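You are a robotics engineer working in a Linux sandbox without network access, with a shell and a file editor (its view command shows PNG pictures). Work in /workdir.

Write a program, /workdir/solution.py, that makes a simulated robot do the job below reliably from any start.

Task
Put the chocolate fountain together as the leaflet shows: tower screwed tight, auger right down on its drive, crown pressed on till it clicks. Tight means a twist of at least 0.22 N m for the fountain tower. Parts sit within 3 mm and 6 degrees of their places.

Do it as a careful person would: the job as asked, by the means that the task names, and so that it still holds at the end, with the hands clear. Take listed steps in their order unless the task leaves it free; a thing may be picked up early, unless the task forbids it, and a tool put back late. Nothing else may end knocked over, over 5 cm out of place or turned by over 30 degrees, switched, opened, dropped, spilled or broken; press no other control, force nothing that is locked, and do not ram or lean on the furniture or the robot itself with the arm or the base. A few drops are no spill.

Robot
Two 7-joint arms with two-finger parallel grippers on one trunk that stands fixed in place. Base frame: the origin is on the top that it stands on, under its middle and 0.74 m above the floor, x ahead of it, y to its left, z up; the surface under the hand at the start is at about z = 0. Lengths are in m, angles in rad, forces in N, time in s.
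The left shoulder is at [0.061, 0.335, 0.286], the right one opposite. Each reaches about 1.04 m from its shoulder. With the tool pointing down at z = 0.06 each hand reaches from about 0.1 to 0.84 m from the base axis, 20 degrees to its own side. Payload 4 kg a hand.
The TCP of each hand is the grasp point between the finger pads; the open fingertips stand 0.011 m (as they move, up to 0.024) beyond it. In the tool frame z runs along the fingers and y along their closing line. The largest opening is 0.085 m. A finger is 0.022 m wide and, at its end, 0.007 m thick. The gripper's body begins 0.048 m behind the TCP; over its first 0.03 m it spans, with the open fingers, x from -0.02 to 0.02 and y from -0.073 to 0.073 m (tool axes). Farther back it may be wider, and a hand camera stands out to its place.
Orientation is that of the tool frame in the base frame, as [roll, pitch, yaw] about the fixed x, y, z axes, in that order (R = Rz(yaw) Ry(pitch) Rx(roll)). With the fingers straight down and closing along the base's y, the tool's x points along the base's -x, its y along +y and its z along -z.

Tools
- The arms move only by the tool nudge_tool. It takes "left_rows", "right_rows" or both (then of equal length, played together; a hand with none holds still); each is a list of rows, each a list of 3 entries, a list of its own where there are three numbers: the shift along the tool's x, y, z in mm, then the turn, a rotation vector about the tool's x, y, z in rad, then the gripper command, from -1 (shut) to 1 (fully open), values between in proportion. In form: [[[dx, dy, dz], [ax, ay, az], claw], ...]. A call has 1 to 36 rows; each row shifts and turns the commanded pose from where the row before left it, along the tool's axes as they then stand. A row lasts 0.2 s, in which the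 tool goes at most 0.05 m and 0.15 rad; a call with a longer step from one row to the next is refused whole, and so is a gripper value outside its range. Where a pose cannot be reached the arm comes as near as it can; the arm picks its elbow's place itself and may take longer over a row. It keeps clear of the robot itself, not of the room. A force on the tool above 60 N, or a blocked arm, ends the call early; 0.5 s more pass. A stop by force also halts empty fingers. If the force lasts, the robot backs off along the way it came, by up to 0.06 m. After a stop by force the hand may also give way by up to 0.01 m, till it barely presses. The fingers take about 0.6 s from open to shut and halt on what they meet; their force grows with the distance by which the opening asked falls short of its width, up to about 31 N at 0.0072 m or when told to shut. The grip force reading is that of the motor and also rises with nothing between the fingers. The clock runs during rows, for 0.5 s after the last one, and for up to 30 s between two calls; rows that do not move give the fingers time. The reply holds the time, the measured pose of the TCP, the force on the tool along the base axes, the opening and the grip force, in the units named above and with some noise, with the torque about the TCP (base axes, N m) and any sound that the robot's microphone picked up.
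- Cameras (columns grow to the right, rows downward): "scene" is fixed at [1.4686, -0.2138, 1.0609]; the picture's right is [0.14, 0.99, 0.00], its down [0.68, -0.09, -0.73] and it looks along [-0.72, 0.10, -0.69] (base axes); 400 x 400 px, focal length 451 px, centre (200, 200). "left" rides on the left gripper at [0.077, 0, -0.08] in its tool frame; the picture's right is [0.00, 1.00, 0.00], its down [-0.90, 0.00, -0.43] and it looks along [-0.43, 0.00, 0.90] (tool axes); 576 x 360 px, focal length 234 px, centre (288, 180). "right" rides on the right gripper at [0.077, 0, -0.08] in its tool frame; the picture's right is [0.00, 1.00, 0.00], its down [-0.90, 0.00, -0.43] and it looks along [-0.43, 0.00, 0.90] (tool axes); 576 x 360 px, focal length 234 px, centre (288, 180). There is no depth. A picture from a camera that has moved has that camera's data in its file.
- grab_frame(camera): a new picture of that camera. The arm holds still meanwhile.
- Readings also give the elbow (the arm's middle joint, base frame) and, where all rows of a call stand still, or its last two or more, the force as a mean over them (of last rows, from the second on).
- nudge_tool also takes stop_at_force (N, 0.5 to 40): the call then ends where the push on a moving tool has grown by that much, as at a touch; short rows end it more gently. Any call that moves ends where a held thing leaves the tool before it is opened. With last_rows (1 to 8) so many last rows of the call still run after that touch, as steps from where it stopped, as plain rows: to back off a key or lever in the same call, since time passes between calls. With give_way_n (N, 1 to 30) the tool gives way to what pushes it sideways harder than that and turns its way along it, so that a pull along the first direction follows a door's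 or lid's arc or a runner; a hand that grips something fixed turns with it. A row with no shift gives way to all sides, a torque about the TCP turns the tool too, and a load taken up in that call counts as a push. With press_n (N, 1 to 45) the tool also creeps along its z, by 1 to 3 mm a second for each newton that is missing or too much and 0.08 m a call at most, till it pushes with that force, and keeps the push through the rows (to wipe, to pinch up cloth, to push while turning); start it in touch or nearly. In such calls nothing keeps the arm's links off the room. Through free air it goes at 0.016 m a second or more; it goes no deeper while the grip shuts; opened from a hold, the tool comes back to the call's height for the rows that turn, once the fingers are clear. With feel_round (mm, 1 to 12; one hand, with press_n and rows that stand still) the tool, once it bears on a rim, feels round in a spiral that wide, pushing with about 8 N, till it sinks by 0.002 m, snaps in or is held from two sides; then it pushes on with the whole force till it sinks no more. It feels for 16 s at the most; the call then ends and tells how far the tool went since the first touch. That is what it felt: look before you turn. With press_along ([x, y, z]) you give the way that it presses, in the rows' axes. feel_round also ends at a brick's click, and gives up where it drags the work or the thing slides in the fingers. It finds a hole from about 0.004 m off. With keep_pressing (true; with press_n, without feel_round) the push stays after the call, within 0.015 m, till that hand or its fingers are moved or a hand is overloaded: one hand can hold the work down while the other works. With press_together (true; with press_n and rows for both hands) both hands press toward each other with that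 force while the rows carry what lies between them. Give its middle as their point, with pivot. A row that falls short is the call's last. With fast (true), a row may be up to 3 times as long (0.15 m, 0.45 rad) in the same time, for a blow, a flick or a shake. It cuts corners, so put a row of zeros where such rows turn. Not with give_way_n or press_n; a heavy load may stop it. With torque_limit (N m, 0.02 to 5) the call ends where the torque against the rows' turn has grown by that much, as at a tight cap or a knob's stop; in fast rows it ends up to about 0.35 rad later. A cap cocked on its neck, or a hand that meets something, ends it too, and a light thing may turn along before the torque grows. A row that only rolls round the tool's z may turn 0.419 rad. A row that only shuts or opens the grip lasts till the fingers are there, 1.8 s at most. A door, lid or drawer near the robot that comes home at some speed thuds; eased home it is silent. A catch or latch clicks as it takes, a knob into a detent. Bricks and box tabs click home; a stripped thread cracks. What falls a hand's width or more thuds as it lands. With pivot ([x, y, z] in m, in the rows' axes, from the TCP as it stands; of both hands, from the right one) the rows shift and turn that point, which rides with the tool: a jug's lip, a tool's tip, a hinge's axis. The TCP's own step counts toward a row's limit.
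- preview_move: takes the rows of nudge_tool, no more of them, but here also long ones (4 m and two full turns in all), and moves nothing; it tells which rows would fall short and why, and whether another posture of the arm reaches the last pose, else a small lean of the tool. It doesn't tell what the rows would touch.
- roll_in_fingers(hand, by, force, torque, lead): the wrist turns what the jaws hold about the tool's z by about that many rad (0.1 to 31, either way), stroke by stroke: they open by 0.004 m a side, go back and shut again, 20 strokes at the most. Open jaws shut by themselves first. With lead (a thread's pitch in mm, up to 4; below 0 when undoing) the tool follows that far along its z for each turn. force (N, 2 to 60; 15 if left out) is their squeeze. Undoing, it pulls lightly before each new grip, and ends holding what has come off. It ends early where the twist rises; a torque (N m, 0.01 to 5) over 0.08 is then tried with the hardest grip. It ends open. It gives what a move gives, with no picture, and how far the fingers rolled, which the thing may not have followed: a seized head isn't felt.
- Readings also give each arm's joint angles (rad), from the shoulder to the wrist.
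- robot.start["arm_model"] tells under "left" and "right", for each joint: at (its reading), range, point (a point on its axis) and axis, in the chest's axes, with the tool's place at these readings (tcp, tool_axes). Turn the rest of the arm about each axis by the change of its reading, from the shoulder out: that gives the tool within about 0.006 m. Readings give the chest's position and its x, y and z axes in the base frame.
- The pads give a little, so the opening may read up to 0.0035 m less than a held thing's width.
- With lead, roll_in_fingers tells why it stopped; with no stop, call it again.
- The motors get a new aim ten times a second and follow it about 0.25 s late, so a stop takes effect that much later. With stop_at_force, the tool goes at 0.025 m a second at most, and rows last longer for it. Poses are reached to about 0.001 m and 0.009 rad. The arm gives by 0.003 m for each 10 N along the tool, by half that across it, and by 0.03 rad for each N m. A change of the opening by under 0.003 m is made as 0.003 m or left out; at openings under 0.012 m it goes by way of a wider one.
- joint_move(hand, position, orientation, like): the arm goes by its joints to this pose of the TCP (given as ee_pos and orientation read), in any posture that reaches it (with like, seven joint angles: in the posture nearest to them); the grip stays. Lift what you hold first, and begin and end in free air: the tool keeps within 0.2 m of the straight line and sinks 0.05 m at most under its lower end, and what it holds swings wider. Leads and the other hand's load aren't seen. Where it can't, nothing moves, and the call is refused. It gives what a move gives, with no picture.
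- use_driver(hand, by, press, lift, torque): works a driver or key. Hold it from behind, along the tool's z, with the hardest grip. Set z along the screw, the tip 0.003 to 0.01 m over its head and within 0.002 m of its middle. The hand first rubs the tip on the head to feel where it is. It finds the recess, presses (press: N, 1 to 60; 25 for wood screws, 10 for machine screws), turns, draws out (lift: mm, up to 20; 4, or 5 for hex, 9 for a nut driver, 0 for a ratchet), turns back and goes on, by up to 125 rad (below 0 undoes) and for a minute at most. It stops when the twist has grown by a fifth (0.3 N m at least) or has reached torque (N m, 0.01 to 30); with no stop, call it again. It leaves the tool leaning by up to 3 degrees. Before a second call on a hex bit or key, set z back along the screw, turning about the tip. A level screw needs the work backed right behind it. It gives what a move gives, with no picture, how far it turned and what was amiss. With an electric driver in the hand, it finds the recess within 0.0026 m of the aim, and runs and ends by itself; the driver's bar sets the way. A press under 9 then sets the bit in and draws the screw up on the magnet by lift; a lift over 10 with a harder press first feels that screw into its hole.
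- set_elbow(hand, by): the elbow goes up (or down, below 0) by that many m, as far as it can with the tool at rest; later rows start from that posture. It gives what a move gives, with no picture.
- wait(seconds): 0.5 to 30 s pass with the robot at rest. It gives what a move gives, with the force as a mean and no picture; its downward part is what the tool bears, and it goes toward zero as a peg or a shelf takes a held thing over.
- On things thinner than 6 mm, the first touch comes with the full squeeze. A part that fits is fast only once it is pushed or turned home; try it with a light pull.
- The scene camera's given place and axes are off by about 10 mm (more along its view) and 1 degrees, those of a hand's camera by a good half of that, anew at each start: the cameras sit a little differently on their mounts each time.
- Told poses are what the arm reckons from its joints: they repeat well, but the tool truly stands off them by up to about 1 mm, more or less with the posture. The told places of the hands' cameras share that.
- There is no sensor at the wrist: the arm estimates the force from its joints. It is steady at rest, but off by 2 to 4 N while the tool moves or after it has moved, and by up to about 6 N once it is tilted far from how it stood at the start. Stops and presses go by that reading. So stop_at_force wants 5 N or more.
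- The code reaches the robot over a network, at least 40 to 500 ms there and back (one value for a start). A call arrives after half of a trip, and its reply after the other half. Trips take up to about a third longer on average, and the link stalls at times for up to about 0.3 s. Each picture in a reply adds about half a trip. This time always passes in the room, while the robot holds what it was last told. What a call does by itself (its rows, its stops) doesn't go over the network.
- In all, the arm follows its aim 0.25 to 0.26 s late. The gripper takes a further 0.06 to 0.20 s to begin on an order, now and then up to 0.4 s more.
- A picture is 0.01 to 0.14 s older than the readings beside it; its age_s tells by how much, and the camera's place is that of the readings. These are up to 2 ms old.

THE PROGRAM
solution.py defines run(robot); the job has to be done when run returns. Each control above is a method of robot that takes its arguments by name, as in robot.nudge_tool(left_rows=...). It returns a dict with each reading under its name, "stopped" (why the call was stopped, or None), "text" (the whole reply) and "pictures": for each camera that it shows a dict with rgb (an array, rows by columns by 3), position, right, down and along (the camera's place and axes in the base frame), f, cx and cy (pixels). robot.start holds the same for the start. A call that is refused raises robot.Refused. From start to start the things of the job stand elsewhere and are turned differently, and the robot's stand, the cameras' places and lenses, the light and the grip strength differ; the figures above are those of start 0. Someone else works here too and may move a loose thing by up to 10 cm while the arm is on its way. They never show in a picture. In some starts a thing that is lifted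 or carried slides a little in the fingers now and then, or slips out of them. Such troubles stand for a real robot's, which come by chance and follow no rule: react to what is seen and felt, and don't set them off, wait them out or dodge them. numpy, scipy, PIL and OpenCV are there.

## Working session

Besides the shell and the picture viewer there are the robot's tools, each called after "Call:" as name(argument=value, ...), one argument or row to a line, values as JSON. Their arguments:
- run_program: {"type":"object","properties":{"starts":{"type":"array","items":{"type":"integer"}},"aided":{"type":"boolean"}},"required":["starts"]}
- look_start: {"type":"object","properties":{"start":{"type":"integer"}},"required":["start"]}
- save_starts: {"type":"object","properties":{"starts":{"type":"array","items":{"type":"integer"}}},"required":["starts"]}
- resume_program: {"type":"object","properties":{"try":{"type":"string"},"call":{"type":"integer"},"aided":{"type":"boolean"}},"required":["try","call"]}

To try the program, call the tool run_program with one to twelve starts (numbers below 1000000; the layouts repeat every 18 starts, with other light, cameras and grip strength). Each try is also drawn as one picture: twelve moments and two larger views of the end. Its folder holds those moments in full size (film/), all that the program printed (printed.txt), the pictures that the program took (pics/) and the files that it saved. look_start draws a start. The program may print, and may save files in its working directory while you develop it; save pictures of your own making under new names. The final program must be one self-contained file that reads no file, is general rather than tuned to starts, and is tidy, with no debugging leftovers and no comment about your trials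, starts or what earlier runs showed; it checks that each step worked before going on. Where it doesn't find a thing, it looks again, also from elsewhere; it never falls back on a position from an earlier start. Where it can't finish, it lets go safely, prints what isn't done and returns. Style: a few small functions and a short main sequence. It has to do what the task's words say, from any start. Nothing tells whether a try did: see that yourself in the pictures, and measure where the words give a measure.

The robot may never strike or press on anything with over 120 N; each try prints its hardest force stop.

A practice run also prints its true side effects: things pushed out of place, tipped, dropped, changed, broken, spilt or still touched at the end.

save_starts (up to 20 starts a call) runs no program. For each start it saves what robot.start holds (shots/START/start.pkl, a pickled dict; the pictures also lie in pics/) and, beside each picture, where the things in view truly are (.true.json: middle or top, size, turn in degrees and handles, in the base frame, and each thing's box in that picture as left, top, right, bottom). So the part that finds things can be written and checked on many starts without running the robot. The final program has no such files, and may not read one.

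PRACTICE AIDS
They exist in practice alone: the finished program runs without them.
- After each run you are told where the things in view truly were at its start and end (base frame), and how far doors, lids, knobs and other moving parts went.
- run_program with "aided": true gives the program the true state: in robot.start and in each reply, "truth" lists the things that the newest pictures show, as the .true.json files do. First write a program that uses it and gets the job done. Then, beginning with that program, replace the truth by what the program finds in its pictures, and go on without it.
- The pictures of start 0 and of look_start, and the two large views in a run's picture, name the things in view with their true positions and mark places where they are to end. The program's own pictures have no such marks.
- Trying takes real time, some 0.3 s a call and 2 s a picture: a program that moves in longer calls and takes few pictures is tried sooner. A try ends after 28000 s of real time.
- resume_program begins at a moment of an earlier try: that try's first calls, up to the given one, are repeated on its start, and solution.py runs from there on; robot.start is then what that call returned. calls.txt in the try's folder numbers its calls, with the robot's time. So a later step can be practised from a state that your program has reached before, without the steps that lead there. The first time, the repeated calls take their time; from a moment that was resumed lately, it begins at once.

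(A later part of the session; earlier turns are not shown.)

View /workdir/v/m.png

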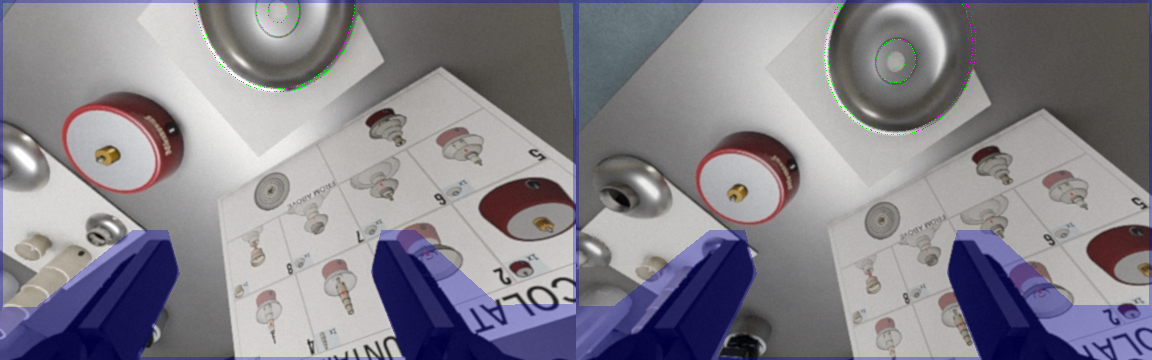

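```bash
cd /workdir; cat dev/build.sh; wc -l src/*; cat src/a_vision.py
```

```text
#!/bin/sh
cd /workdir; cat src/[a-e]_*.py > solution.py; [ "$1" = final ] || cat dev/trace.py >> solution.py; [ -f dev/$1.py ] && cat dev/$1.py >> solution.py; python -c "import ast;ast.parse(open('solution.py').read())" && wc -l solution.py
  346 src/a_vision.py
  136 src/b_parts.py
  153 src/c_hand.py
  184 src/d_bench.py
  376 src/e_steps.py
 1195 total
"""Puts the chocolate fountain together, guided by the two hand cameras and by touch."""
from contextlib import suppress
from dataclasses import dataclass
from itertools import product

import cv2
import numpy as np
from scipy.optimize import least_squares
from scipy.spatial.distance import cdist
from scipy.spatial.transform import Rotation

UP = np.array([0.0, 0.0, 1.0])
DIRECTIONS = 12


# ---------------------------------------------------------------- poses (4 x 4 matrices)

def unit(v):
    return v / (np.linalg.norm(v, axis=-1, keepdims=True) + 1e-12)


def frame(place=(0, 0, 0), turn=(0, 0, 0)):
    pose = np.eye(4)
    pose[:3, :3] = Rotation.from_rotvec(turn).as_matrix()
    pose[:3, 3] = place
    return pose


def inverse(pose):
    return np.linalg.inv(pose)


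def placed(pose, points):
    return points @ pose[:3, :3].T + pose[:3, 3]


def shifted(pose, by):
    return frame(by) @ pose


def turn_of(pose):
    return Rotation.from_matrix(pose[:3, :3]).as_rotvec()


def tilt_of(pose):
    return np.degrees(np.arccos(np.clip(pose[2, 2], -1, 1)))


def distance(a, b):
    return np.linalg.norm(a[:3, 3] - b[:3, 3])


def spokes(angles):
    return np.stack([np.cos(angles), np.sin(angles), 0 * angles], axis=-1)


def grid(*axes):
    return np.stack(np.meshgrid(*axes), axis=-1).reshape(-1, len(axes))


# ---------------------------------------------------------------- shapes

class Shape:
    """A turned part, from closed (radius, height) outlines in mm.

    A helix is (radius, from, to, pitch); ribs are (number, inner radius, outer radius, width, from, to).
    """

    def __init__(self, *outlines, helix=None, ribs=None, tint=None):
        self.loops = [np.array(outline, float) for outline in outlines]
        self.helix, self.ribs, self.tint = helix, ribs, tint
        self.period = 2 * np.pi if helix else 2 * np.pi / ribs[0] if ribs else 0
        self.corners = np.vstack(self.loops) / 1000
        self.sides = np.vstack([np.roll(loop, -1, 0) - loop for loop in self.loops]) / 1000
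        self.sides_before = np.vstack([loop - np.roll(loop, 1, 0) for loop in self.loops]) / 1000
        self.radius, self.height = self.corners.max(0)
        self.spacing = min(0.003, np.sqrt(self.radius * (self.radius + self.height)) / 30)
        self.hull = self.swept(np.maximum(self.corners, [helix[0] / 1000 if helix else 0, 0]), 16)
        self.body = self.swept(np.vstack([self.corners + share * self.sides for share in (0.2, 0.5, 0.8)]), 3)
        self.body *= [0.8, 0.8, 1]

    @staticmethod
    def swept(profile, count):
        out = spokes(np.linspace(0, 2 * np.pi, count, endpoint=False))[:, None]
        return (out * profile[:, :1] + UP * profile[:, 1:]).reshape(-1, 3)

    def gaps(self, points):
        """The distance of each point from the part's surface."""
        offsets = np.c_[np.hypot(points[:, 0], points[:, 1]), points[:, 2]][:, None] - self.corners
        share = np.clip((offsets * self.sides).sum(2) / (self.sides ** 2).sum(1), 0, 1)
        return np.linalg.norm(offsets - share[..., None] * self.sides, axis=2).min(1) - 0.007 * bool(self.helix)

    def rings(self, eye):
        """Points and tangents of the circles that are creases or contours."""
        counts = np.ceil(2 * np.pi * self.corners[:, 0] / self.spacing).astype(int)
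        k = np.repeat(np.arange(len(counts)), counts)
        out = spokes(np.concatenate([np.linspace(0, 2 * np.pi, n, endpoint=False) for n in counts]))
        points = out * self.corners[k, :1] + UP * self.corners[k, 1:]
        sight = np.c_[-(eye - points)[:, 2], ((eye - points) * out).sum(1)]
        before, after = unit(self.sides_before[k]), unit(self.sides[k])
        keep = ((before * after).sum(1) < 0.7) | ((before * sight).sum(1) * (after * sight).sum(1) < 0)
        return points[keep], np.cross(UP, out)[keep]

    def flanks(self, eye):
        """Points and tangents of the straight contours of the cones and cylinders."""
        counts = np.round(np.abs(self.sides[:, 1]) / self.spacing).astype(int)
        k = np.tile(np.repeat(np.arange(len(counts)), counts), 2)
        share = np.tile(np.concatenate([(np.arange(n) + 0.5) / max(n, 1) for n in counts]), 2)
        (r, z), (dr, dz) = (self.corners[k] + share[:, None] * self.sides[k]).T, unit(self.sides[k]).T
        cosine = (r - dr / dz * (z - eye[2])) / (np.hypot(eye[0], eye[1]) + 1e-9)
        side = np.repeat([1, -1], len(k) // 2)
        out = spokes(np.arctan2(eye[1], eye[0]) + side * np.arccos(np.clip(cosine, -1, 1)))
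        keep = (np.abs(cosine) < 1) & (r > 0)
        return (out * r[:, None] + UP * z[:, None])[keep], (out * dr[:, None] + UP * dz[:, None])[keep]

    def flights(self, eye):
        """Points and tangents of the half of the helix that faces the eye."""
        radius, low, high, pitch = np.array(self.helix) / 1000
        z = np.arange(low, high, abs(pitch) / 32)
        out = spokes(2 * np.pi * z / pitch)
        keep = out[:, :2] @ unit(eye[:2]) > -0.3
        tangents = unit(np.cross(UP, out) * 2 * np.pi * radius + UP * pitch)
        return (out * radius + UP * z[:, None])[keep], tangents[keep]

    def rib_edges(self, eye):
        """Points and tangents of both edges of each rib, on the side that faces the eye."""
        inner, outer, width, low, high = np.array(self.ribs[1:]) / 1000
        angle, side, r = grid(np.arange(self.ribs[0]) * self.period, [-0.5, 0.5], np.linspace(inner, outer, 7)).T
        out = spokes(angle)
        return out * r[:, None] + np.cross(UP, out) * width * side[:, None] + UP * np.clip(eye[2], low, high), out

    def hides(self, points, eye):
        """Whether the line of sight to each point passes through one of the part's faces."""
        ray = unit(eye - points)
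        start = points + 0.0015 * ray
        flat = np.abs(self.sides[:, 1]) < 1e-6
        rise = np.where(flat, 1e-5, self.sides[:, 1])
        r0 = self.corners[:, 0] + self.sides[:, 0] / rise * (start[:, 2:] - self.corners[:, 1])
        r1 = self.sides[:, 0] / rise * ray[:, 2:]
        a = (ray[:, :2] ** 2).sum(1)[:, None] - r1 ** 2 + 1e-12
        b = (start[:, :2] * ray[:, :2]).sum(1)[:, None] - r0 * r1
        c = (start[:, :2] ** 2).sum(1)[:, None] - r0 ** 2
        half = np.sqrt(np.maximum(b * b - a * c, 0)) / np.abs(a)
        far = -b / a + np.array([half, -half])
        share = (start[:, 2:] + far * ray[:, 2:] - self.corners[:, 1]) / rise
        return ((half > np.where(flat, 0, 0.001)) & (far > 0) & (share > 0) & (share < 1)).any(axis=(0, 2))

    def edges(self, eye):
        """The edges that an eye sees, all in the part's own frame."""
        found = [self.rings(eye), self.flanks(eye)] + ([self.rib_edges(eye)] if self.ribs else [])
        if self.helix:
            steep = abs(unit(eye - UP * self.height / 2)[2]) > 0.7
            found = [(p[keep], t[keep]) for p, t in found for keep in [p[:, 2] >= steep * self.helix[2] / 1000]]
            found.append(self.flights(eye))
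        points, tangents = (np.vstack(rows) for rows in zip(*found))
        seen = ~self.hides(points, eye)
        return points[seen], tangents[seen]


# ---------------------------------------------------------------- pictures

def edge_points(rgb):
    """For each pixel: whether an edge runs through it, where exactly, and the angle of its normal."""
    lab = cv2.GaussianBlur(cv2.cvtColor(rgb.astype(np.float32) / 255, cv2.COLOR_RGB2Lab), (0, 0), 0.7)
    gx, gy = cv2.Scharr(lab, -1, 1, 0, scale=1 / 32), cv2.Scharr(lab, -1, 0, 1, scale=1 / 32)
    xx, yy, xy = (gx * gx).sum(2), (gy * gy).sum(2), (gx * gy).sum(2)
    angle = np.arctan2(cv2.GaussianBlur(2 * xy, (0, 0), 1), cv2.GaussianBlur(xx - yy, (0, 0), 1)) / 2
    slope = np.sqrt((xx + yy + np.hypot(xx - yy, 2 * xy)) / 2)
    pixels = np.dstack(np.meshgrid(np.arange(rgb.shape[1]), np.arange(rgb.shape[0]))).astype(np.float32)
    normal = np.dstack([np.cos(angle), np.sin(angle)])
    ahead, behind = (cv2.remap(slope, pixels + way * normal, None, cv2.INTER_CUBIC) for way in (1, -1))
    bend = 2 * slope - ahead - behind
    grain = np.percentile(slope, 30)
    crest = (slope >= ahead) & (slope > behind) & (slope > 0.4 + 1.6 * grain) & (bend > 0.15 * slope)
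    _, chain, sizes, _ = cv2.connectedComponentsWithStats(crest.astype(np.uint8))
    exact = pixels + normal * ((ahead - behind) / (2 * np.maximum(bend, 1e-6)))[..., None]
    return crest & (sizes[chain, cv2.CC_STAT_AREA] >= 6), exact, angle


def tints(rgb):
    """Where the picture is cream and where it is brown, measured against its own light greys."""
    level = np.log(cv2.GaussianBlur(rgb.astype(np.float32), (0, 0), 1) + 6)
    hue = level[..., :1] - level[..., 1:]
    hue -= np.median(hue[level[..., 1] >= np.percentile(level[..., 1], 70)], axis=0)
    return {"brown": hue[..., 0] > 0.12, "cream": (hue[..., 1] > 0.05) & (hue[..., 0] < 0.15)}


def fingertip(opening):
    """How far the fingertips stand beyond the TCP."""
    return np.sqrt(0.0571 ** 2 - (opening / 2 - 0.0047) ** 2) - 0.032


def finger_hulls(opening):
    """Corners of the fingers and of their links, in the tool frame."""
    tip, gap = fingertip(opening), opening / 2 + 0.0005
    pad = np.vstack([grid([-0.012, 0.012], [gap, gap + 0.014], [tip + 0.001]),
                     grid([-0.014, 0.014], [gap, gap + 0.02], [tip - 0.04])])
    link = np.vstack([grid([-0.019, 0.019], [gap + 0.003, gap + 0.033], [tip - 0.037]),
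                      grid([-0.021, 0.021], [0.008, 0.073], [-0.075])])
    return [corners * [1, side, 1] for corners in (pad, link) for side in (1, -1)]


class View:
    """A picture of a hand camera, with its edges sorted by direction."""

    def __init__(self, picture, hand):
        self.hand, self.tool = hand, hand.pose
        self.told = frame(picture["position"])
        axes = np.column_stack([picture["right"], picture["down"], picture["along"]])
        self.told[:3, :3] = Rotation.from_matrix(axes).as_matrix()
        self.focal, self.centre = picture["f"], np.array([picture["cx"], picture["cy"]]) - 0.5
        self.tints = tints(picture["rgb"])
        crest, exact, angle = edge_points(picture["rgb"])
        self.free = np.pad(np.ones(np.array(crest.shape) - 6, np.uint8), 3)
        for corners in finger_hulls(hand.opening):
            self.blank(placed(self.tool, corners))
        crest[0, 0], angle[0, 0] = True, np.nan
        self.points, self.nearest, self.answer = exact[crest], [], []
        for k in range(DIRECTIONS):
            chosen = crest & ~(np.cos(2 * angle - 2 * np.pi * k / DIRECTIONS) < 0.76)
            gap, label = cv2.distanceTransformWithLabels(1 - chosen.astype(np.uint8), cv2.DIST_L2, 5,
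                                                         labelType=cv2.DIST_LABEL_PIXEL)
            self.nearest.append(np.flatnonzero(chosen[crest]).astype(np.int32)[label - 1])
            near = np.exp(-gap ** 2 / 5)
            self.answer.append((near - cv2.blur(near, (17, 17))).astype(np.float16))
        self.nearest, self.answer = np.array(self.nearest), np.array(self.answer)

    @property
    def camera(self):
        return self.told @ self.hand.mount

    def project(self, points):
        return points[..., :2] / np.maximum(points[..., 2:], 0.01) * self.focal + self.centre

    def blank(self, corners):
        """Leaves out the part of the picture that these corners span."""
        pixels = self.project(placed(inverse(self.camera), corners))
        cv2.fillConvexPoly(self.free, cv2.convexHull(pixels.round().astype(np.int32)), 0)

    def cells(self, pixels):
        """Row and column of each place in the picture, and whether the view is free there."""
        column, row = (np.clip(pixels[..., i].round(), 0, self.free.shape[1 - i] - 1).astype(int) for i in (0, 1))
        return row, column, self.free[row, column] > 0

    def outline(self, shape, seen):
        """Distinct edge points of a shape whose pose in the camera is `seen`, with their normals and directions."""
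        points, tangents = shape.edges(inverse(seen)[:3, 3])
        local = placed(seen, points)
        cells = np.round(local[:, :2] / local[:, 2:] * placed(seen, UP * shape.height / 2)[2] / (1.4 * shape.spacing))
        distinct = np.unique(cells @ [1, 4096], return_index=True)[1]
        points, tangents = points[distinct], tangents[distinct]
        along = unit(self.project(placed(seen, points + 1e-4 * tangents)) - self.project(placed(seen, points)))
        normals = along[:, ::-1] * [1, -1]
        classes = np.round(np.arctan2(normals[:, 1], normals[:, 0]) / np.pi * DIRECTIONS).astype(int) % DIRECTIONS
        return points, normals, classes

    def match(self, shape, seen):
        """Each edge point with its normal, the nearest edge in the picture, the gap to it, and whether in view."""
        points, normals, classes = self.outline(shape, seen)
        pixels = self.project(placed(seen, points))
        row, column, free = self.cells(pixels)
        found = self.points[self.nearest[classes, row, column]]
        across = ((pixels - found) * normals).sum(1)
        gap = np.sqrt(np.maximum(((pixels - found) ** 2).sum(1) - 0.8, across ** 2))
        return points, normals, found, np.where(free, gap, 99), free

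    def colouring(self, shape, body):
        """1 where these points of the shape's body have its colour, less where they don't."""
        if shape.tint is None:
            return 1
        row, column, free = self.cells(self.project(body))
        share = (self.tints[shape.tint][row, column] & free).sum(-1) / (free.sum(-1) + 1)
        return np.minimum(1, 0.4 + 2 * share)

    def support(self, shape, pose):
        """The share of the shape's edges that the picture bears out; ribs count more, so that mere rings get little."""
        seen = inverse(self.camera) @ pose
        points, *_, gap, free = self.match(shape, seen)
        weights = 1.0 + 2 * np.isin(points[:, 2], np.array(shape.ribs[-2:] if shape.ribs else []) / 1000)
        share = weights @ np.exp(-gap ** 2 / 1.3) / max(weights @ free, 0.6 * weights.sum(), 1)
        return share * self.colouring(shape, placed(seen, shape.body))

    def sweep(self, shape, pose, shifts):
        """A rough support for the shape at each of these shifts from a pose."""
        back = inverse(self.camera)
        points, _, classes = self.outline(shape, back @ pose)
        every = slice(None, None, 1 + len(points) // 160)
        shifts = (shifts @ back[:3, :3].T)[:, None]
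        row, column, free = self.cells(self.project(placed(back @ pose, points[every]) + shifts))
        total = (self.answer[classes[every], row, column] * free).sum(1, dtype=np.float32)
        colouring = self.colouring(shape, placed(back @ pose, shape.body) + shifts)
        return colouring * total / np.maximum(free.sum(1), 0.6 * free.shape[1] + 1)


# ---------------------------------------------------------------- fitting shapes to pictures

def fit(scene, spread, blurs=(2.5, 2, 1.5, 1.2, 1, 0.8, 0.7, 0.7)):
    """The unknowns x, each expected within its spread, for which the shapes of scene(x) lie on the pictures' edges.

    scene(x) lists (view, shape, pose of the shape in that view's camera).
    """
    x, steps = np.zeros(len(spread)), np.diag(spread) * 0.001
    for blur in blurs:
        nearby = [scene(x + step) for step in steps]
        matrix, pull = np.eye(len(x)), -x / spread
        for k, (view, shape, seen) in enumerate(scene(x)):
            points, normals, found, gap, _ = view.match(shape, seen)
            errors = np.array([((view.project(placed(pose, points)) - found) * normals).sum(1)
                               for pose in [seen] + [other[k][2] for other in nearby]])
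            slopes = (errors[1:] - errors[0]) / 0.001
            weighted = slopes / (1 + (gap / blur) ** 2 / 2) ** 3
            matrix, pull = matrix + weighted @ slopes.T, pull - weighted @ errors[0]
        x = x + np.linalg.solve(matrix, pull) * spread
    return x


def refine(views, shape, pose, spread, pivot=None):
    """Support and pose of the best fit near a pose; spread holds the shifts and turns to expect about the pivot."""
    pivot = pose @ frame(UP * shape.height / 2) if pivot is None else pivot
    offset, backs = inverse(pivot) @ pose, [inverse(view.camera) for view in views]

    def moved(x):
        return pivot @ frame(x[:3], x[3:6]) @ offset @ frame(turn=UP * x[6])

    pose = moved(fit(lambda x: [(view, shape, back @ moved(x)) for view, back in zip(views, backs)],
                     np.r_[spread, shape.period / 20 + 1e-6]))
    return np.mean([view.support(shape, pose) for view in views]), pose


def search(views, shape, poses, shifts, spread, pivot=None, keep=6, spins=6):
    """Support and pose of the best fit among these poses, each shifted by any of the shifts."""
    spins = np.unique(np.arange(spins) * shape.period / spins)
    rough = []
    for pose in (pose @ frame(turn=UP * spin) for pose in poses for spin in spins):
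        supports = sum(view.sweep(shape, pose, shifts) for view in views)
        rough.append((supports.max(), shifted(pose, shifts[supports.argmax()])))
    rough.sort(key=lambda hit: -hit[0])
    return max((refine(views, shape, pose, spread, pivot) for _, pose in rough[:keep]), key=lambda hit: hit[0])


def span(half, step):
    return np.arange(-round(half / step), round(half / step) + 1) * step


def square(half, step):
    return grid(span(half, step), span(half, step), [0])
```

```bash
cd /workdir; cat src/b_parts.py
```

```text
# ---------------------------------------------------------------- the parts

DOWN = frame(turn=(np.pi, 0, 0))
LEVELS = ((0, 0.04), (0.008, 0.1))      # the table and the boards on it, each with the trust that it gets


def grip(point, lean=0, roll=0, pad=(0, 0, 0.012)):
    """The tool's pose in a part's frame, with this place on the pads at that point of the part (angles in degrees)."""
    leaning = frame(turn=(0, np.radians(lean), 0)) @ frame(turn=(np.radians(roll), 0, 0))
    return frame(point) @ DOWN @ leaning @ frame(-np.array(pad))


@dataclass(eq=False)
class Part:
    name: str
    shape: Shape
    seat: float             # height of its foot in the finished fountain
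    entry: float = 0        # height of its foot where its close fit begins
    proud: float = 0        # how far it stands above its seat before it is screwed or pressed home
    doubt: float = 0.0045   # how far above its seat a picture may show it when it sits
    width: float = 0        # where it is gripped
    grips: tuple = ()
    underside: tuple = ()   # the width and the grips for when it has fallen upside down
    rests: tuple = (0,)     # the tilts at which it can rest on a table
    enough: float = 0.5     # the support that a fair picture of it gives

    def holds(self, pose):
        return self.underside if overturned(pose) else (self.width, self.grips)


def tier(name, dome, bore, top, seat, entry):
    (rim, _), (collar, neck) = dome[0], dome[-1]
    shape = Shape([*dome, (collar, top), (bore, top), (bore, neck - 3), (rim - 3, 0)])
    side_grip = grip((0, 0, top / 1000 - 0.007), 68, pad=(-0.009, 0, 0.013))
    rim_grip = grip((0, rim / 1000 - 0.0015, 0), 180, roll=-33, pad=(0, 0, 0.015))
    return Part(name, shape, seat, entry, width=collar / 500, grips=(side_grip,), underside=(0.004, [rim_grip]),
                rests=(0, 180))


BASE = Part("base", Shape([(0, 0), (73, 0), (75.6, 4), (75.6, 12.5), (65.9, 69.5), (64.9, 71.7), (58.3, 71.7),
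                           (58.3, 72), (11.6, 72), (11.6, 88), (0, 88)]), seat=0)
BASIN = Part("basin", Shape([(12.8, 0), (58, 0), (69, 2.7), (76, 8), (85, 22.7), (92.9, 38.8), (96, 40.8), (91.9, 40.8),
                             (83.5, 23.2), (75, 9), (68.5, 4.2), (58, 1.2), (27.9, 1.2), (27.9, 4), (12.8, 4)]),
             seat=0.072, entry=0.088, width=0.004, enough=0.42,
             grips=(grip((0, 0.0895, 0.041), roll=-18, pad=(0, 0, 0.004)),))
TOWER = Part("tower", Shape([(12.3, 0), (26.2, 0), (26.2, 57.5), (22.7, 57.5), (22.7, 95.5), (19.3, 95.5), (19.3, 128),
                             (15.7, 128), (15.7, 160), (12.3, 160)]),
             seat=0.076, entry=0.088, proud=0.009, doubt=0.0022, width=0.0315, rests=(0, 95),
             grips=(grip((0, 0, 0.146)), *(grip((0, 0, 0.146), lean, pad=(0, 0, 0.014)) for lean in (-60, 85, -92))))
AUGER = Part("auger", Shape([(0, 0), (8.3, 0), (8.3, 14), (3.8, 14), (3.8, 148), (6, 148), (6, 168.5), (4.5, 170),
                             (0, 170)], helix=(10.5, 14, 140, 18), tint="brown"),
             seat=0.090, entry=0.236, doubt=0.006, width=0.012, enough=0.42, rests=(0, 90),
             grips=(grip((0, 0, 0.165)), *(grip((0, 0, 0.16), lean, pad=(0, 0, 0.018)) for lean in (80, -70, -90))))
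TIERS = (tier("large tier", [(64.8, 0), (57.8, 10.2), (46.9, 18.7), (26.7, 24.2)], 23.2, 37, 0.112, 0.150),
         tier("medium tier", [(51.4, 0), (46.4, 8.6), (38, 16), (23, 20)], 19.8, 33, 0.153, 0.187),
         tier("small tier", [(39.3, 0), (36.3, 5.8), (29.7, 12.1), (19.6, 16.6)], 16.3, 29, 0.190, 0.222))
CROWN = Part("crown", Shape([(15.8, 0), (19.2, 0), (23.8, 22), (24, 30), (22.2, 30), (21.5, 22), (15.8, 11)],
                            [(6.7, 10.7), (9.4, 10.7), (9.4, 13.7), (6.7, 13.7)], ribs=(6, 10.5, 16, 2.7, 10.6, 13.8),
                            tint="cream"),
             seat=0.226, entry=0.249, proud=0.003, width=0.047, enough=0.45, rests=(0, 180, 81),
             grips=(grip((0, 0, 0.024)), *(grip((0, 0, 0.024), lean, pad=(0, 0, 0.014)) for lean in (-45, 70))),
             underside=(0.046, [grip((0, 0, 0.014), lean) for lean in (180, 155, 205, 130, 230)]))
TOWER_PITCH, TIGHT = 0.003, 0.22
STEPS = (BASIN, TOWER, AUGER, *TIERS, CROWN)
BOSS = Shape([(0, 77), (11.6, 77), (11.6, 88), (0, 88)])
AUGER_TOP = Shape([(0, 150), (6, 150), (6, 168.5), (4.5, 170), (0, 170)])


def loops_in_place(parts):
    return [loop + [0, 1000 * part.seat] for part in parts for loop in part.shape.loops if part is not AUGER]


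def lowest(part, pose):
    return placed(pose, part.shape.hull)[:, 2].min()


def highest(part, pose):
    return placed(pose, part.shape.hull)[:, 2].max()


def middle(part, pose):
    return placed(pose, UP * part.shape.height / 2)


def overturned(pose):
    return tilt_of(pose) > 135


def headings(part, tilt):
    return np.arange(0, 2 * np.pi, min(0.3, 0.02 / part.shape.height)) if tilt % 180 else [0]


def resting(part, spot, tilt=0, heading=0):
    """The pose of a part whose middle is over a spot and whose lowest point is level with it."""
    pose = frame(turn=UP * heading) @ frame(turn=(0, np.radians(tilt), 0))
    return shifted(pose, spot - [*middle(part, pose)[:2], lowest(part, pose)])


def settled(views, part, support, pose):
    """The likeliest of a free fit and of the fits with the part flat on the table or on a board."""
    tilt = min(part.rests, key=lambda rest: abs(rest - tilt_of(pose)))
    spot, heading, fits = middle(part, pose), np.arctan2(pose[1, 2], pose[0, 2]), [(support, support, pose)]
    for level, trust in LEVELS:
        support, pose = search(views, part.shape, [resting(part, np.r_[spot[:2], level], tilt, heading)],
                               square(0.01, 0.001), [0.002, 0.002, 1e-5, 1e-4, 1e-4, 0.04], frame(spot), keep=3)
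        fits.append((support + trust, support, pose))
    return max(fits, key=lambda found: found[0])[1:]


def clarity(views, part, pose):
    """How much better than by chance the pictures' edges fit a part at a pose."""
    return 0 if pose is None else np.mean([view.sweep(part.shape, pose, np.zeros((1, 3))) for view in views])


def scan(views, part, tilt):
    """The best pose for a part that rests at this tilt anywhere on the table in view; a fallen one has to be near."""
    spots = grid(np.arange(0.03, 0.8, 0.06), span(0.42, 0.06), [0.005])
    seen = placed(inverse(views[0].camera), spots)
    spots = spots[views[0].cells(views[0].project(seen))[2] & (np.linalg.norm(seen, axis=1) < (0.5 if tilt else 0.58))]
    poses = [resting(part, spot, tilt, heading) for spot, heading in product(spots, headings(part, tilt))]
    if not poses:
        return None
    return settled(views, part, *search(views, part.shape, poses, square(0.03, 0.003), [0.003] * 3 + [0.04] * 3,
                                        keep=10, spins=1 if tilt % 180 else 3))[1]


def study(views, part, spot):
    """The best pose for a part near a spot: at any of its rests, or tipped from one by the edge of a board."""
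    tips = span(int(0.055 / max(part.shape.radius, part.shape.height / 2)) * 9, 9)
    tilts = [rest + tip for rest, tip in product(part.rests, tips) if 0 <= rest + tip <= 180]
    poses = [resting(part, np.r_[spot[:2], 0], tilt, heading) for tilt in tilts for heading in headings(part, tilt)]
    shifts = grid(span(0.015, 0.003), span(0.015, 0.003), [0.001, 0.007])
    found = search(views, part.shape, poses, shifts, [0.002] * 3 + [0.04] * 3, keep=10, spins=2)
    return settled(views, part, *found)[1]
```

```bash
cd /workdir; cat src/c_hand.py src/d_bench.py
```

```text
# ---------------------------------------------------------------- the hands

TRAVEL_HEIGHT = 0.32
PLAIN_POSTURE = [-0.3, 0.25, 0, 1.2, 0, 1.7, 0]


class Trouble(Exception):
    """A step did not work; it may be tried again."""


def at_height(pose, z):
    return shifted(pose, UP * (z - pose[2, 3]))


def angle_between(a, b):
    return np.linalg.norm(turn_of(inverse(a) @ b))


def between(start, goal, share):
    turned = start @ frame(turn=share * turn_of(inverse(start) @ goal))
    return shifted(turned, share * (goal - start)[:3, 3])


def swing(old, new):
    """The least motion that brings the axis and foot of one pose onto those of another."""
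    hinge = np.cross(old[:3, 2], new[:3, 2])
    angle = np.arctan2(np.linalg.norm(hinge), old[:3, 2] @ new[:3, 2])
    return frame(new[:3, 3], unit(hinge) * angle) @ frame(-old[:3, 3])


def hand_balls(opening, *load):
    """Balls (x, y, z, radius) in the tool frame that stand for the fingers, a load, the camera and the wrist."""
    fingers = [((hull[:, None] + hull) / 2)[np.triu_indices(len(hull))] for hull in finger_hulls(opening)]
    return np.vstack([np.pad(np.vstack([*fingers, *load]), ((0, 0), (0, 1))),
                      grid([0.077], [-0.04, 0, 0.04], [-0.095], [0.025]),
                      grid([0], [0], np.arange(-0.115, -0.34, -0.04), [0.048])])


class Hand:
    def __init__(self, robot, side):
        self.robot, self.side, self.sign = robot, side, 1 if side == "left" else -1
        self.shoulder = np.array([0.061, 0.335 * self.sign, 0.286])
        self.home = self.pointing_down([0.44, 0.46 * self.sign, 0.42])
        self.mount = np.eye(4)      # where the camera truly sits, seen from its told pose
        self.part = self.held = None        # what the fingers hold, and its pose in the tool frame
        self.claw, self.width, self.clicked = 1.0, 0.0, False
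        self.read(robot.start)

    def read(self, reply):
        turn = Rotation.from_euler("xyz", reply[self.side + "_orientation"]).as_rotvec()
        self.pose, self.opening = frame(reply[self.side + "_ee_pos"], turn), reply[self.side + "_opening"]
        self.wrist = self.sign * reply[self.side + "_joint angles"][6]
        self.clicked |= "snap" in str(reply.get("heard"))

    def look(self):
        return View(self.robot.grab_frame(camera=self.side)["pictures"][self.side], self)

    def pointing_down(self, place, turn=0):
        """Fingers down at a place, with the camera on the side away from the shoulder, or turned from there."""
        x, y, _ = place - self.shoulder
        return frame(place, UP * (np.arctan2(y, x) + turn)) @ DOWN

    def strain(self, pose):
        """How awkward a pose is for this arm. The right one has to stay high, for the leaflet stands on its side."""
        wrist = placed(pose, -0.317 * UP)
        return np.square([(np.linalg.norm(wrist - self.shoulder) - 0.5) / 0.15,
                          angle_between(pose, self.pointing_down(wrist)) / 1.8,
                          max(0, 0.1 - self.sign * wrist[1]) / 0.2,
                          max(0, 0.32 - wrist[2]) / 0.05 * (self.side == "right")]).sum()

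    def rows(self, path, step, turn):
        rows = []
        for start, goal in zip([self.pose, *path], path):
            way, twist = (goal - start)[:3, 3], turn_of(inverse(start) @ goal)
            count = int(max(np.linalg.norm(way) / step, np.linalg.norm(twist) / turn)) + 1
            for k in range(count):
                shift = way @ between(start, goal, k / count)[:3, :3] * 1000 / count
                rows.append([shift.tolist(), (twist / count).tolist(), self.claw])
        return rows

    def reaches(self, *path):
        try:
            return "every row is in reach" in self.robot.preview_move(
                **{self.side + "_rows": self.rows(path, 1, 4)})["text"]
        except self.robot.Refused:
            return False

    def play(self, rows, **options):
        """Runs rows and tells why they were stopped, if they were."""
        for first in range(0, len(rows), 36):
            reply = self.robot.nudge_tool(**{self.side + "_rows": rows[first:first + 36]}, **options)
            self.read(reply)
            if self.part and self.opening < 0.4 * self.width:
                part, self.part = self.part, None
                raise Trouble(f"the {part.name} slipped out of the fingers")
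            if reply["stopped"]:
                return reply["stopped"]
        return None

    def go(self, *path):
        """Moves through free air."""
        stop = self.play(self.rows(path, 0.03 if self.part else 0.04, 0.13))
        if stop or distance(self.pose, path[-1]) > 0.012:
            raise Trouble(f"the {self.side} hand did not arrive: {stop}")

    def go_home(self):
        """Rises, then goes out of the way by its joints, which puts the arm back into its plain posture."""
        self.play(self.rows([at_height(self.pose, self.home[2, 3])], 0.04, 0.13))
        angles = Rotation.from_matrix(self.home[:3, :3]).as_euler("xyz")
        try:
            self.read(self.robot.joint_move(hand=self.side, position=self.home[:3, 3].tolist(),
                                            orientation=angles.tolist(), like=PLAIN_POSTURE))
        except self.robot.Refused:
            self.go(self.home)

    def park(self):
        if distance(self.pose, self.home) > 0.02:
            self.go_home()

    def creep(self, goal, force=7):
        """Moves slowly, no farther than to a touch."""
        return self.play(self.rows([goal], 0.005, 0.03), stop_at_force=force)

    def spin(self, angle, step=0.2, **options):
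        count = int(abs(angle) / step) + 1
        return self.play([[[0, 0, 0], [0, 0, float(angle / count)], self.claw]] * count, **options)

    def press(self, force, rows=4, **options):
        still = [[0, 0, 0], [0, 0, 0], self.claw]
        return self.play([still] * rows, press_n=force, press_along=(-self.pose[2, :3]).tolist(), **options)

    def fingers(self, opening):
        self.part, self.claw = None, float(np.clip(opening / 0.0425 - 1, -1, 1))
        self.spin(0)

    def close_on(self, part, width):
        self.fingers(0)
        if abs(self.opening - width) > 0.0025 + 0.05 * width:
            self.fingers(width + 0.02)
            raise Trouble(f"the fingers missed the {part.name}")

    def grasp(self, part, pose, width):
        self.close_on(part, width)
        self.part, self.held, self.width = part, inverse(self.pose) @ pose, width

    def back_off(self, by=0.07):
        self.go(self.pose @ frame(-by * UP))

    def bulk(self):
        """Balls that stand for the hand as it is, with what it holds."""
        return hand_balls(self.opening, *([placed(self.held, self.part.shape.hull)] if self.part else []))


# ---------------------------------------------------------------- what is where

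LOOKOUTS = [(0.42, -0.05), (0.22, 0.08), (0.6, -0.25), (0.3, 0.26), (0.28, -0.15), (0.5, 0.1), (0.12, 0.12)]
FAINT, LIKELY, CLEAR = 0.2, 0.26, 0.3       # grades of clarity
ROBOT_COLUMNS = [(0, 0, 0.025), (0.061, 0.335, 0.05), (0.061, -0.335, 0.05)]


class Bench:
    """The two hands, the fountain as far as it is built, and the loose parts as last seen."""

    def __init__(self, robot):
        self.robot, self.hands = robot, [Hand(robot, "right"), Hand(robot, "left")]
        self.axis, self.built, self.loose, self.hints = None, [], {}, {}
        self.origin = None      # where the part in hand came from

    def other(self, hand):
        return self.hands[hand is self.hands[0]]

    def seat(self, part, above=0):
        return self.axis @ frame(UP * (part.seat + above))

    def top(self):
        return max(0.101, *(part.seat + part.shape.height for part in self.built))

    def room(self, balls, poses, ignore=None):
        """The least distance between these balls, carried through the poses, and the things on the table."""
        points, radii = np.vstack([placed(pose, balls[:, :3]) for pose in poses]), np.tile(balls[:, 3], len(poses))
        things = [(part, self.seat(part)) for part in self.built] + list(self.loose.items())
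        gaps = [part.shape.gaps(placed(inverse(pose), points)) for part, pose in things if part is not ignore]
        gaps += [np.linalg.norm(points[:, :2] - column, axis=1) - radius for *column, radius in ROBOT_COLUMNS]
        return (np.array(gaps) - radii).min()

    def route(self, hand, goal):
        """Up, across and down: high over everything with an empty hand, no higher than needed with a load."""
        if distance(hand.pose, goal) < 0.02 and angle_between(hand.pose, goal) < 0.1:
            return [goal]
        lowest_way = max(hand.pose[2, 3], goal[2, 3], 0 if hand.part else TRAVEL_HEIGHT)
        for height in lowest_way + np.arange(0, 0.3, 0.03):
            path = [at_height(hand.pose, height), at_height(goal, height), goal]
            if self.room(hand.bulk(), [between(*path[:2], share) for share in np.linspace(0, 1, 14)]) > 0.015:
                return path
        return [at_height(hand.pose, lowest_way + 0.1), at_height(goal, lowest_way + 0.1), goal]

    def approach(self, hand, goal):
        """Follows the route, and feels its way down the last stretch."""
        *way, _ = self.route(hand, goal)
        if way:
            hand.go(*way)
        if hand.creep(goal, 15):
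            raise Trouble(f"something is in the {hand.side} hand's way")

    def first_in_reach(self, options, what):
        """Of (cost, hand, poses to pass), the cheapest that the arm can do; the other hand makes way."""
        for _, hand, poses in sorted(options, key=lambda option: option[0])[:60]:
            self.other(hand).park()
            if hand.reaches(*self.route(hand, poses[0]), *poses[1:]):
                return hand, poses
        raise Trouble(f"no hand reaches {what}")

    def overlook(self, spot, hands=None):
        """Two pictures from high above a spot, a hand's width apart."""
        options = [(hand.strain(pose) + (np.linalg.norm(aside) / 0.06) ** 2, hand, [pose @ frame(step), pose])
                   for hand in hands or self.hands for aside in square(0.12, 0.06)
                   for pose in [hand.pointing_down(aside + [spot[0], spot[1], TRAVEL_HEIGHT])]
                   for step in [(0.06, 0.06 * hand.sign, 0)]]
        hand, poses = self.first_in_reach(options, "a place to look from")
        hand.go(*self.route(hand, poses[0]))
        hand.fingers(0.085)
        first = hand.look()
        hand.go(poses[1])
        return [hand.look(), first]

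    def survey(self, views):
        """Notes the untouched parts that the pictures clearly show, and blanks out all known parts in them."""
        for part in (BASE, BASIN, *TIERS, TOWER, AUGER, CROWN):
            if part not in self.built and part not in self.hints:
                pose = scan(views, part, 0)
                if clarity(views, part, pose) > CLEAR:
                    self.loose[part] = pose
            pose = self.seat(part) if part in self.built else self.loose.get(part)
            for view in views if pose is not None else []:
                view.blank(placed(pose, part.shape.hull))

    def lose(self, part, near):
        self.loose.pop(part, None)
        self.hints[part] = near[:2]

    def confirm(self, part, views, pose):
        """Notes a doubtful find if new pictures from above it show the part too."""
        if clarity(views, part, pose) > FAINT:
            closer = self.overlook(middle(part, pose))
            pose = study(closer + views, part, middle(part, pose))
            if clarity(closer, part, pose) > LIKELY and clarity(views, part, pose) > FAINT:
                self.loose[part] = pose

    def find(self, part):
        """Finds a loose part: looks where it was last, then all over the table, for any way that it can rest."""
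        spots = LOOKOUTS[1:] + LOOKOUTS[:1]
        if part in self.hints:
            spots = sorted([self.hints[part], *spots], key=lambda spot: np.linalg.norm(spot - self.hints[part]))
        while spots and part not in self.loose:
            with suppress(Trouble):
                views = self.overlook(spots.pop(0))
                self.survey(views)
                for tilt in part.rests:
                    if part not in self.loose:
                        self.confirm(part, views, scan(views, part, tilt))
        if part not in self.loose:
            raise Trouble(f"the {part.name} is nowhere to be seen")

    def find_base(self, hand):
        for spot in ([] if self.axis is None else [self.axis[:2, 3]]) + LOOKOUTS:
            support, pose = spot_base(self.overlook(spot, [hand])[0], [0.4, 0], 0.42)
            if support > BASE.enough:
                self.axis, self.built = frame(pose[:3, 3] * [1, 1, 0]), [BASE]
                return
        raise Trouble("the base is nowhere to be seen")

    def track_fountain(self, view):
        """Measures the fountain's axis anew and tells how far it has moved."""
        shape, spread = Shape(*loops_in_place(self.built)), [0.003, 0.003, 0.001, 0.003, 0.003, 1e-6]
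        support, pose = search([view], shape, [self.axis], square(0.012, 0.002), spread)
        if support < 0.3:
            poses = [shifted(self.axis, spot) for spot in square(0.15, 0.05)]
            support, pose = search([view], shape, poses, square(0.026, 0.002), spread)
        if support < 0.3:
            raise Trouble("the fountain is not where it was")
        if BASIN in self.built:
            core = BOSS if TOWER not in self.built else Shape(*loops_in_place(self.built[2:]))
            support, exact = refine([view], core, pose, [0.001, 0.001, 0.0005, 0.002, 0.002, 1e-6])
            pose = exact if support > 0.35 else pose
        old, self.axis = self.axis, frame(placed(pose, UP * (self.top() - 0.03)) * [1, 1, 0])
        return distance(old, self.axis)


def spot_base(view, near, reach):
    """The base in the picture of a camera whose mount is only roughly known."""
    poses = [frame(spot + [*near, 0]) for spot in square(reach, 0.06)]
    shifts = grid(span(0.03, 0.003), span(0.03, 0.003), span(0.02, 0.008))
    return search([view], BASE.shape, poses, shifts, [0.005] * 3 + [0.02] * 3, keep=3)


def fit_mount(hand, views, sightings):
    """The camera mount and the place of the base that agree with all the views."""
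    def scene(x):
        mount, base = inverse(frame(x[:3], x[3:6])), frame([*(sightings[0][:2, 3] + x[6:]), 0])
        return [(view, BASE.shape, mount @ inverse(view.told) @ base) for view in views]

    def misses(x):
        wanted = [placed(inverse(view.camera) @ pose, 0.07 * UP) for view, pose in zip(views, sightings)]
        errors = np.array([placed(seen, 0.07 * UP) for *_, seen in scene(x * spread)]) - wanted
        return np.r_[errors.ravel() / 0.0007, x]

    spread = np.array([0.006, 0.006, 0.01, 0.01, 0.01, 0.01, 0.02, 0.02])
    x = least_squares(misses, np.zeros(8)).x * spread
    x += fit(lambda more: scene(x + more), spread)
    hand.mount = frame(x[:3], x[3:6])
    return frame([*(sightings[0][:2, 3] + x[6:]), 0])


def calibrate(bench, hand):
    """Finds how a hand's camera sits on its mount, from pictures of the base taken from several sides."""
    stations = [((0, 0, 0.21), 0), ((-0.05, 0.05, 0.21), 1.2), ((0.05, 0.06, 0.21), -1.2),
                ((-0.06, 0.1, 0.36), -0.5), ((0.05, -0.08, 0.34), 0.7), ((-0.07, -0.02, 0.22), 0)]
    for _ in range(4):
        bench.find_base(hand)
        views, sightings = [], []
        for offset, turn in stations:
            pose = hand.pointing_down(bench.axis[:3, 3] + offset, turn)
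            if hand.reaches(pose):
                hand.go(pose)
                view = hand.look()
                support, seen = spot_base(view, bench.axis[:2, 3], 0)
                if support < BASE.enough:
                    break
                views.append(view)
                sightings.append(seen)
        if len(views) >= 4:
            bench.axis = fit_mount(hand, views, sightings)
            if min(view.support(BASE.shape, bench.axis) for view in views) > 0.4:
                return
    raise Trouble(f"the {hand.side} camera could not be calibrated")
```

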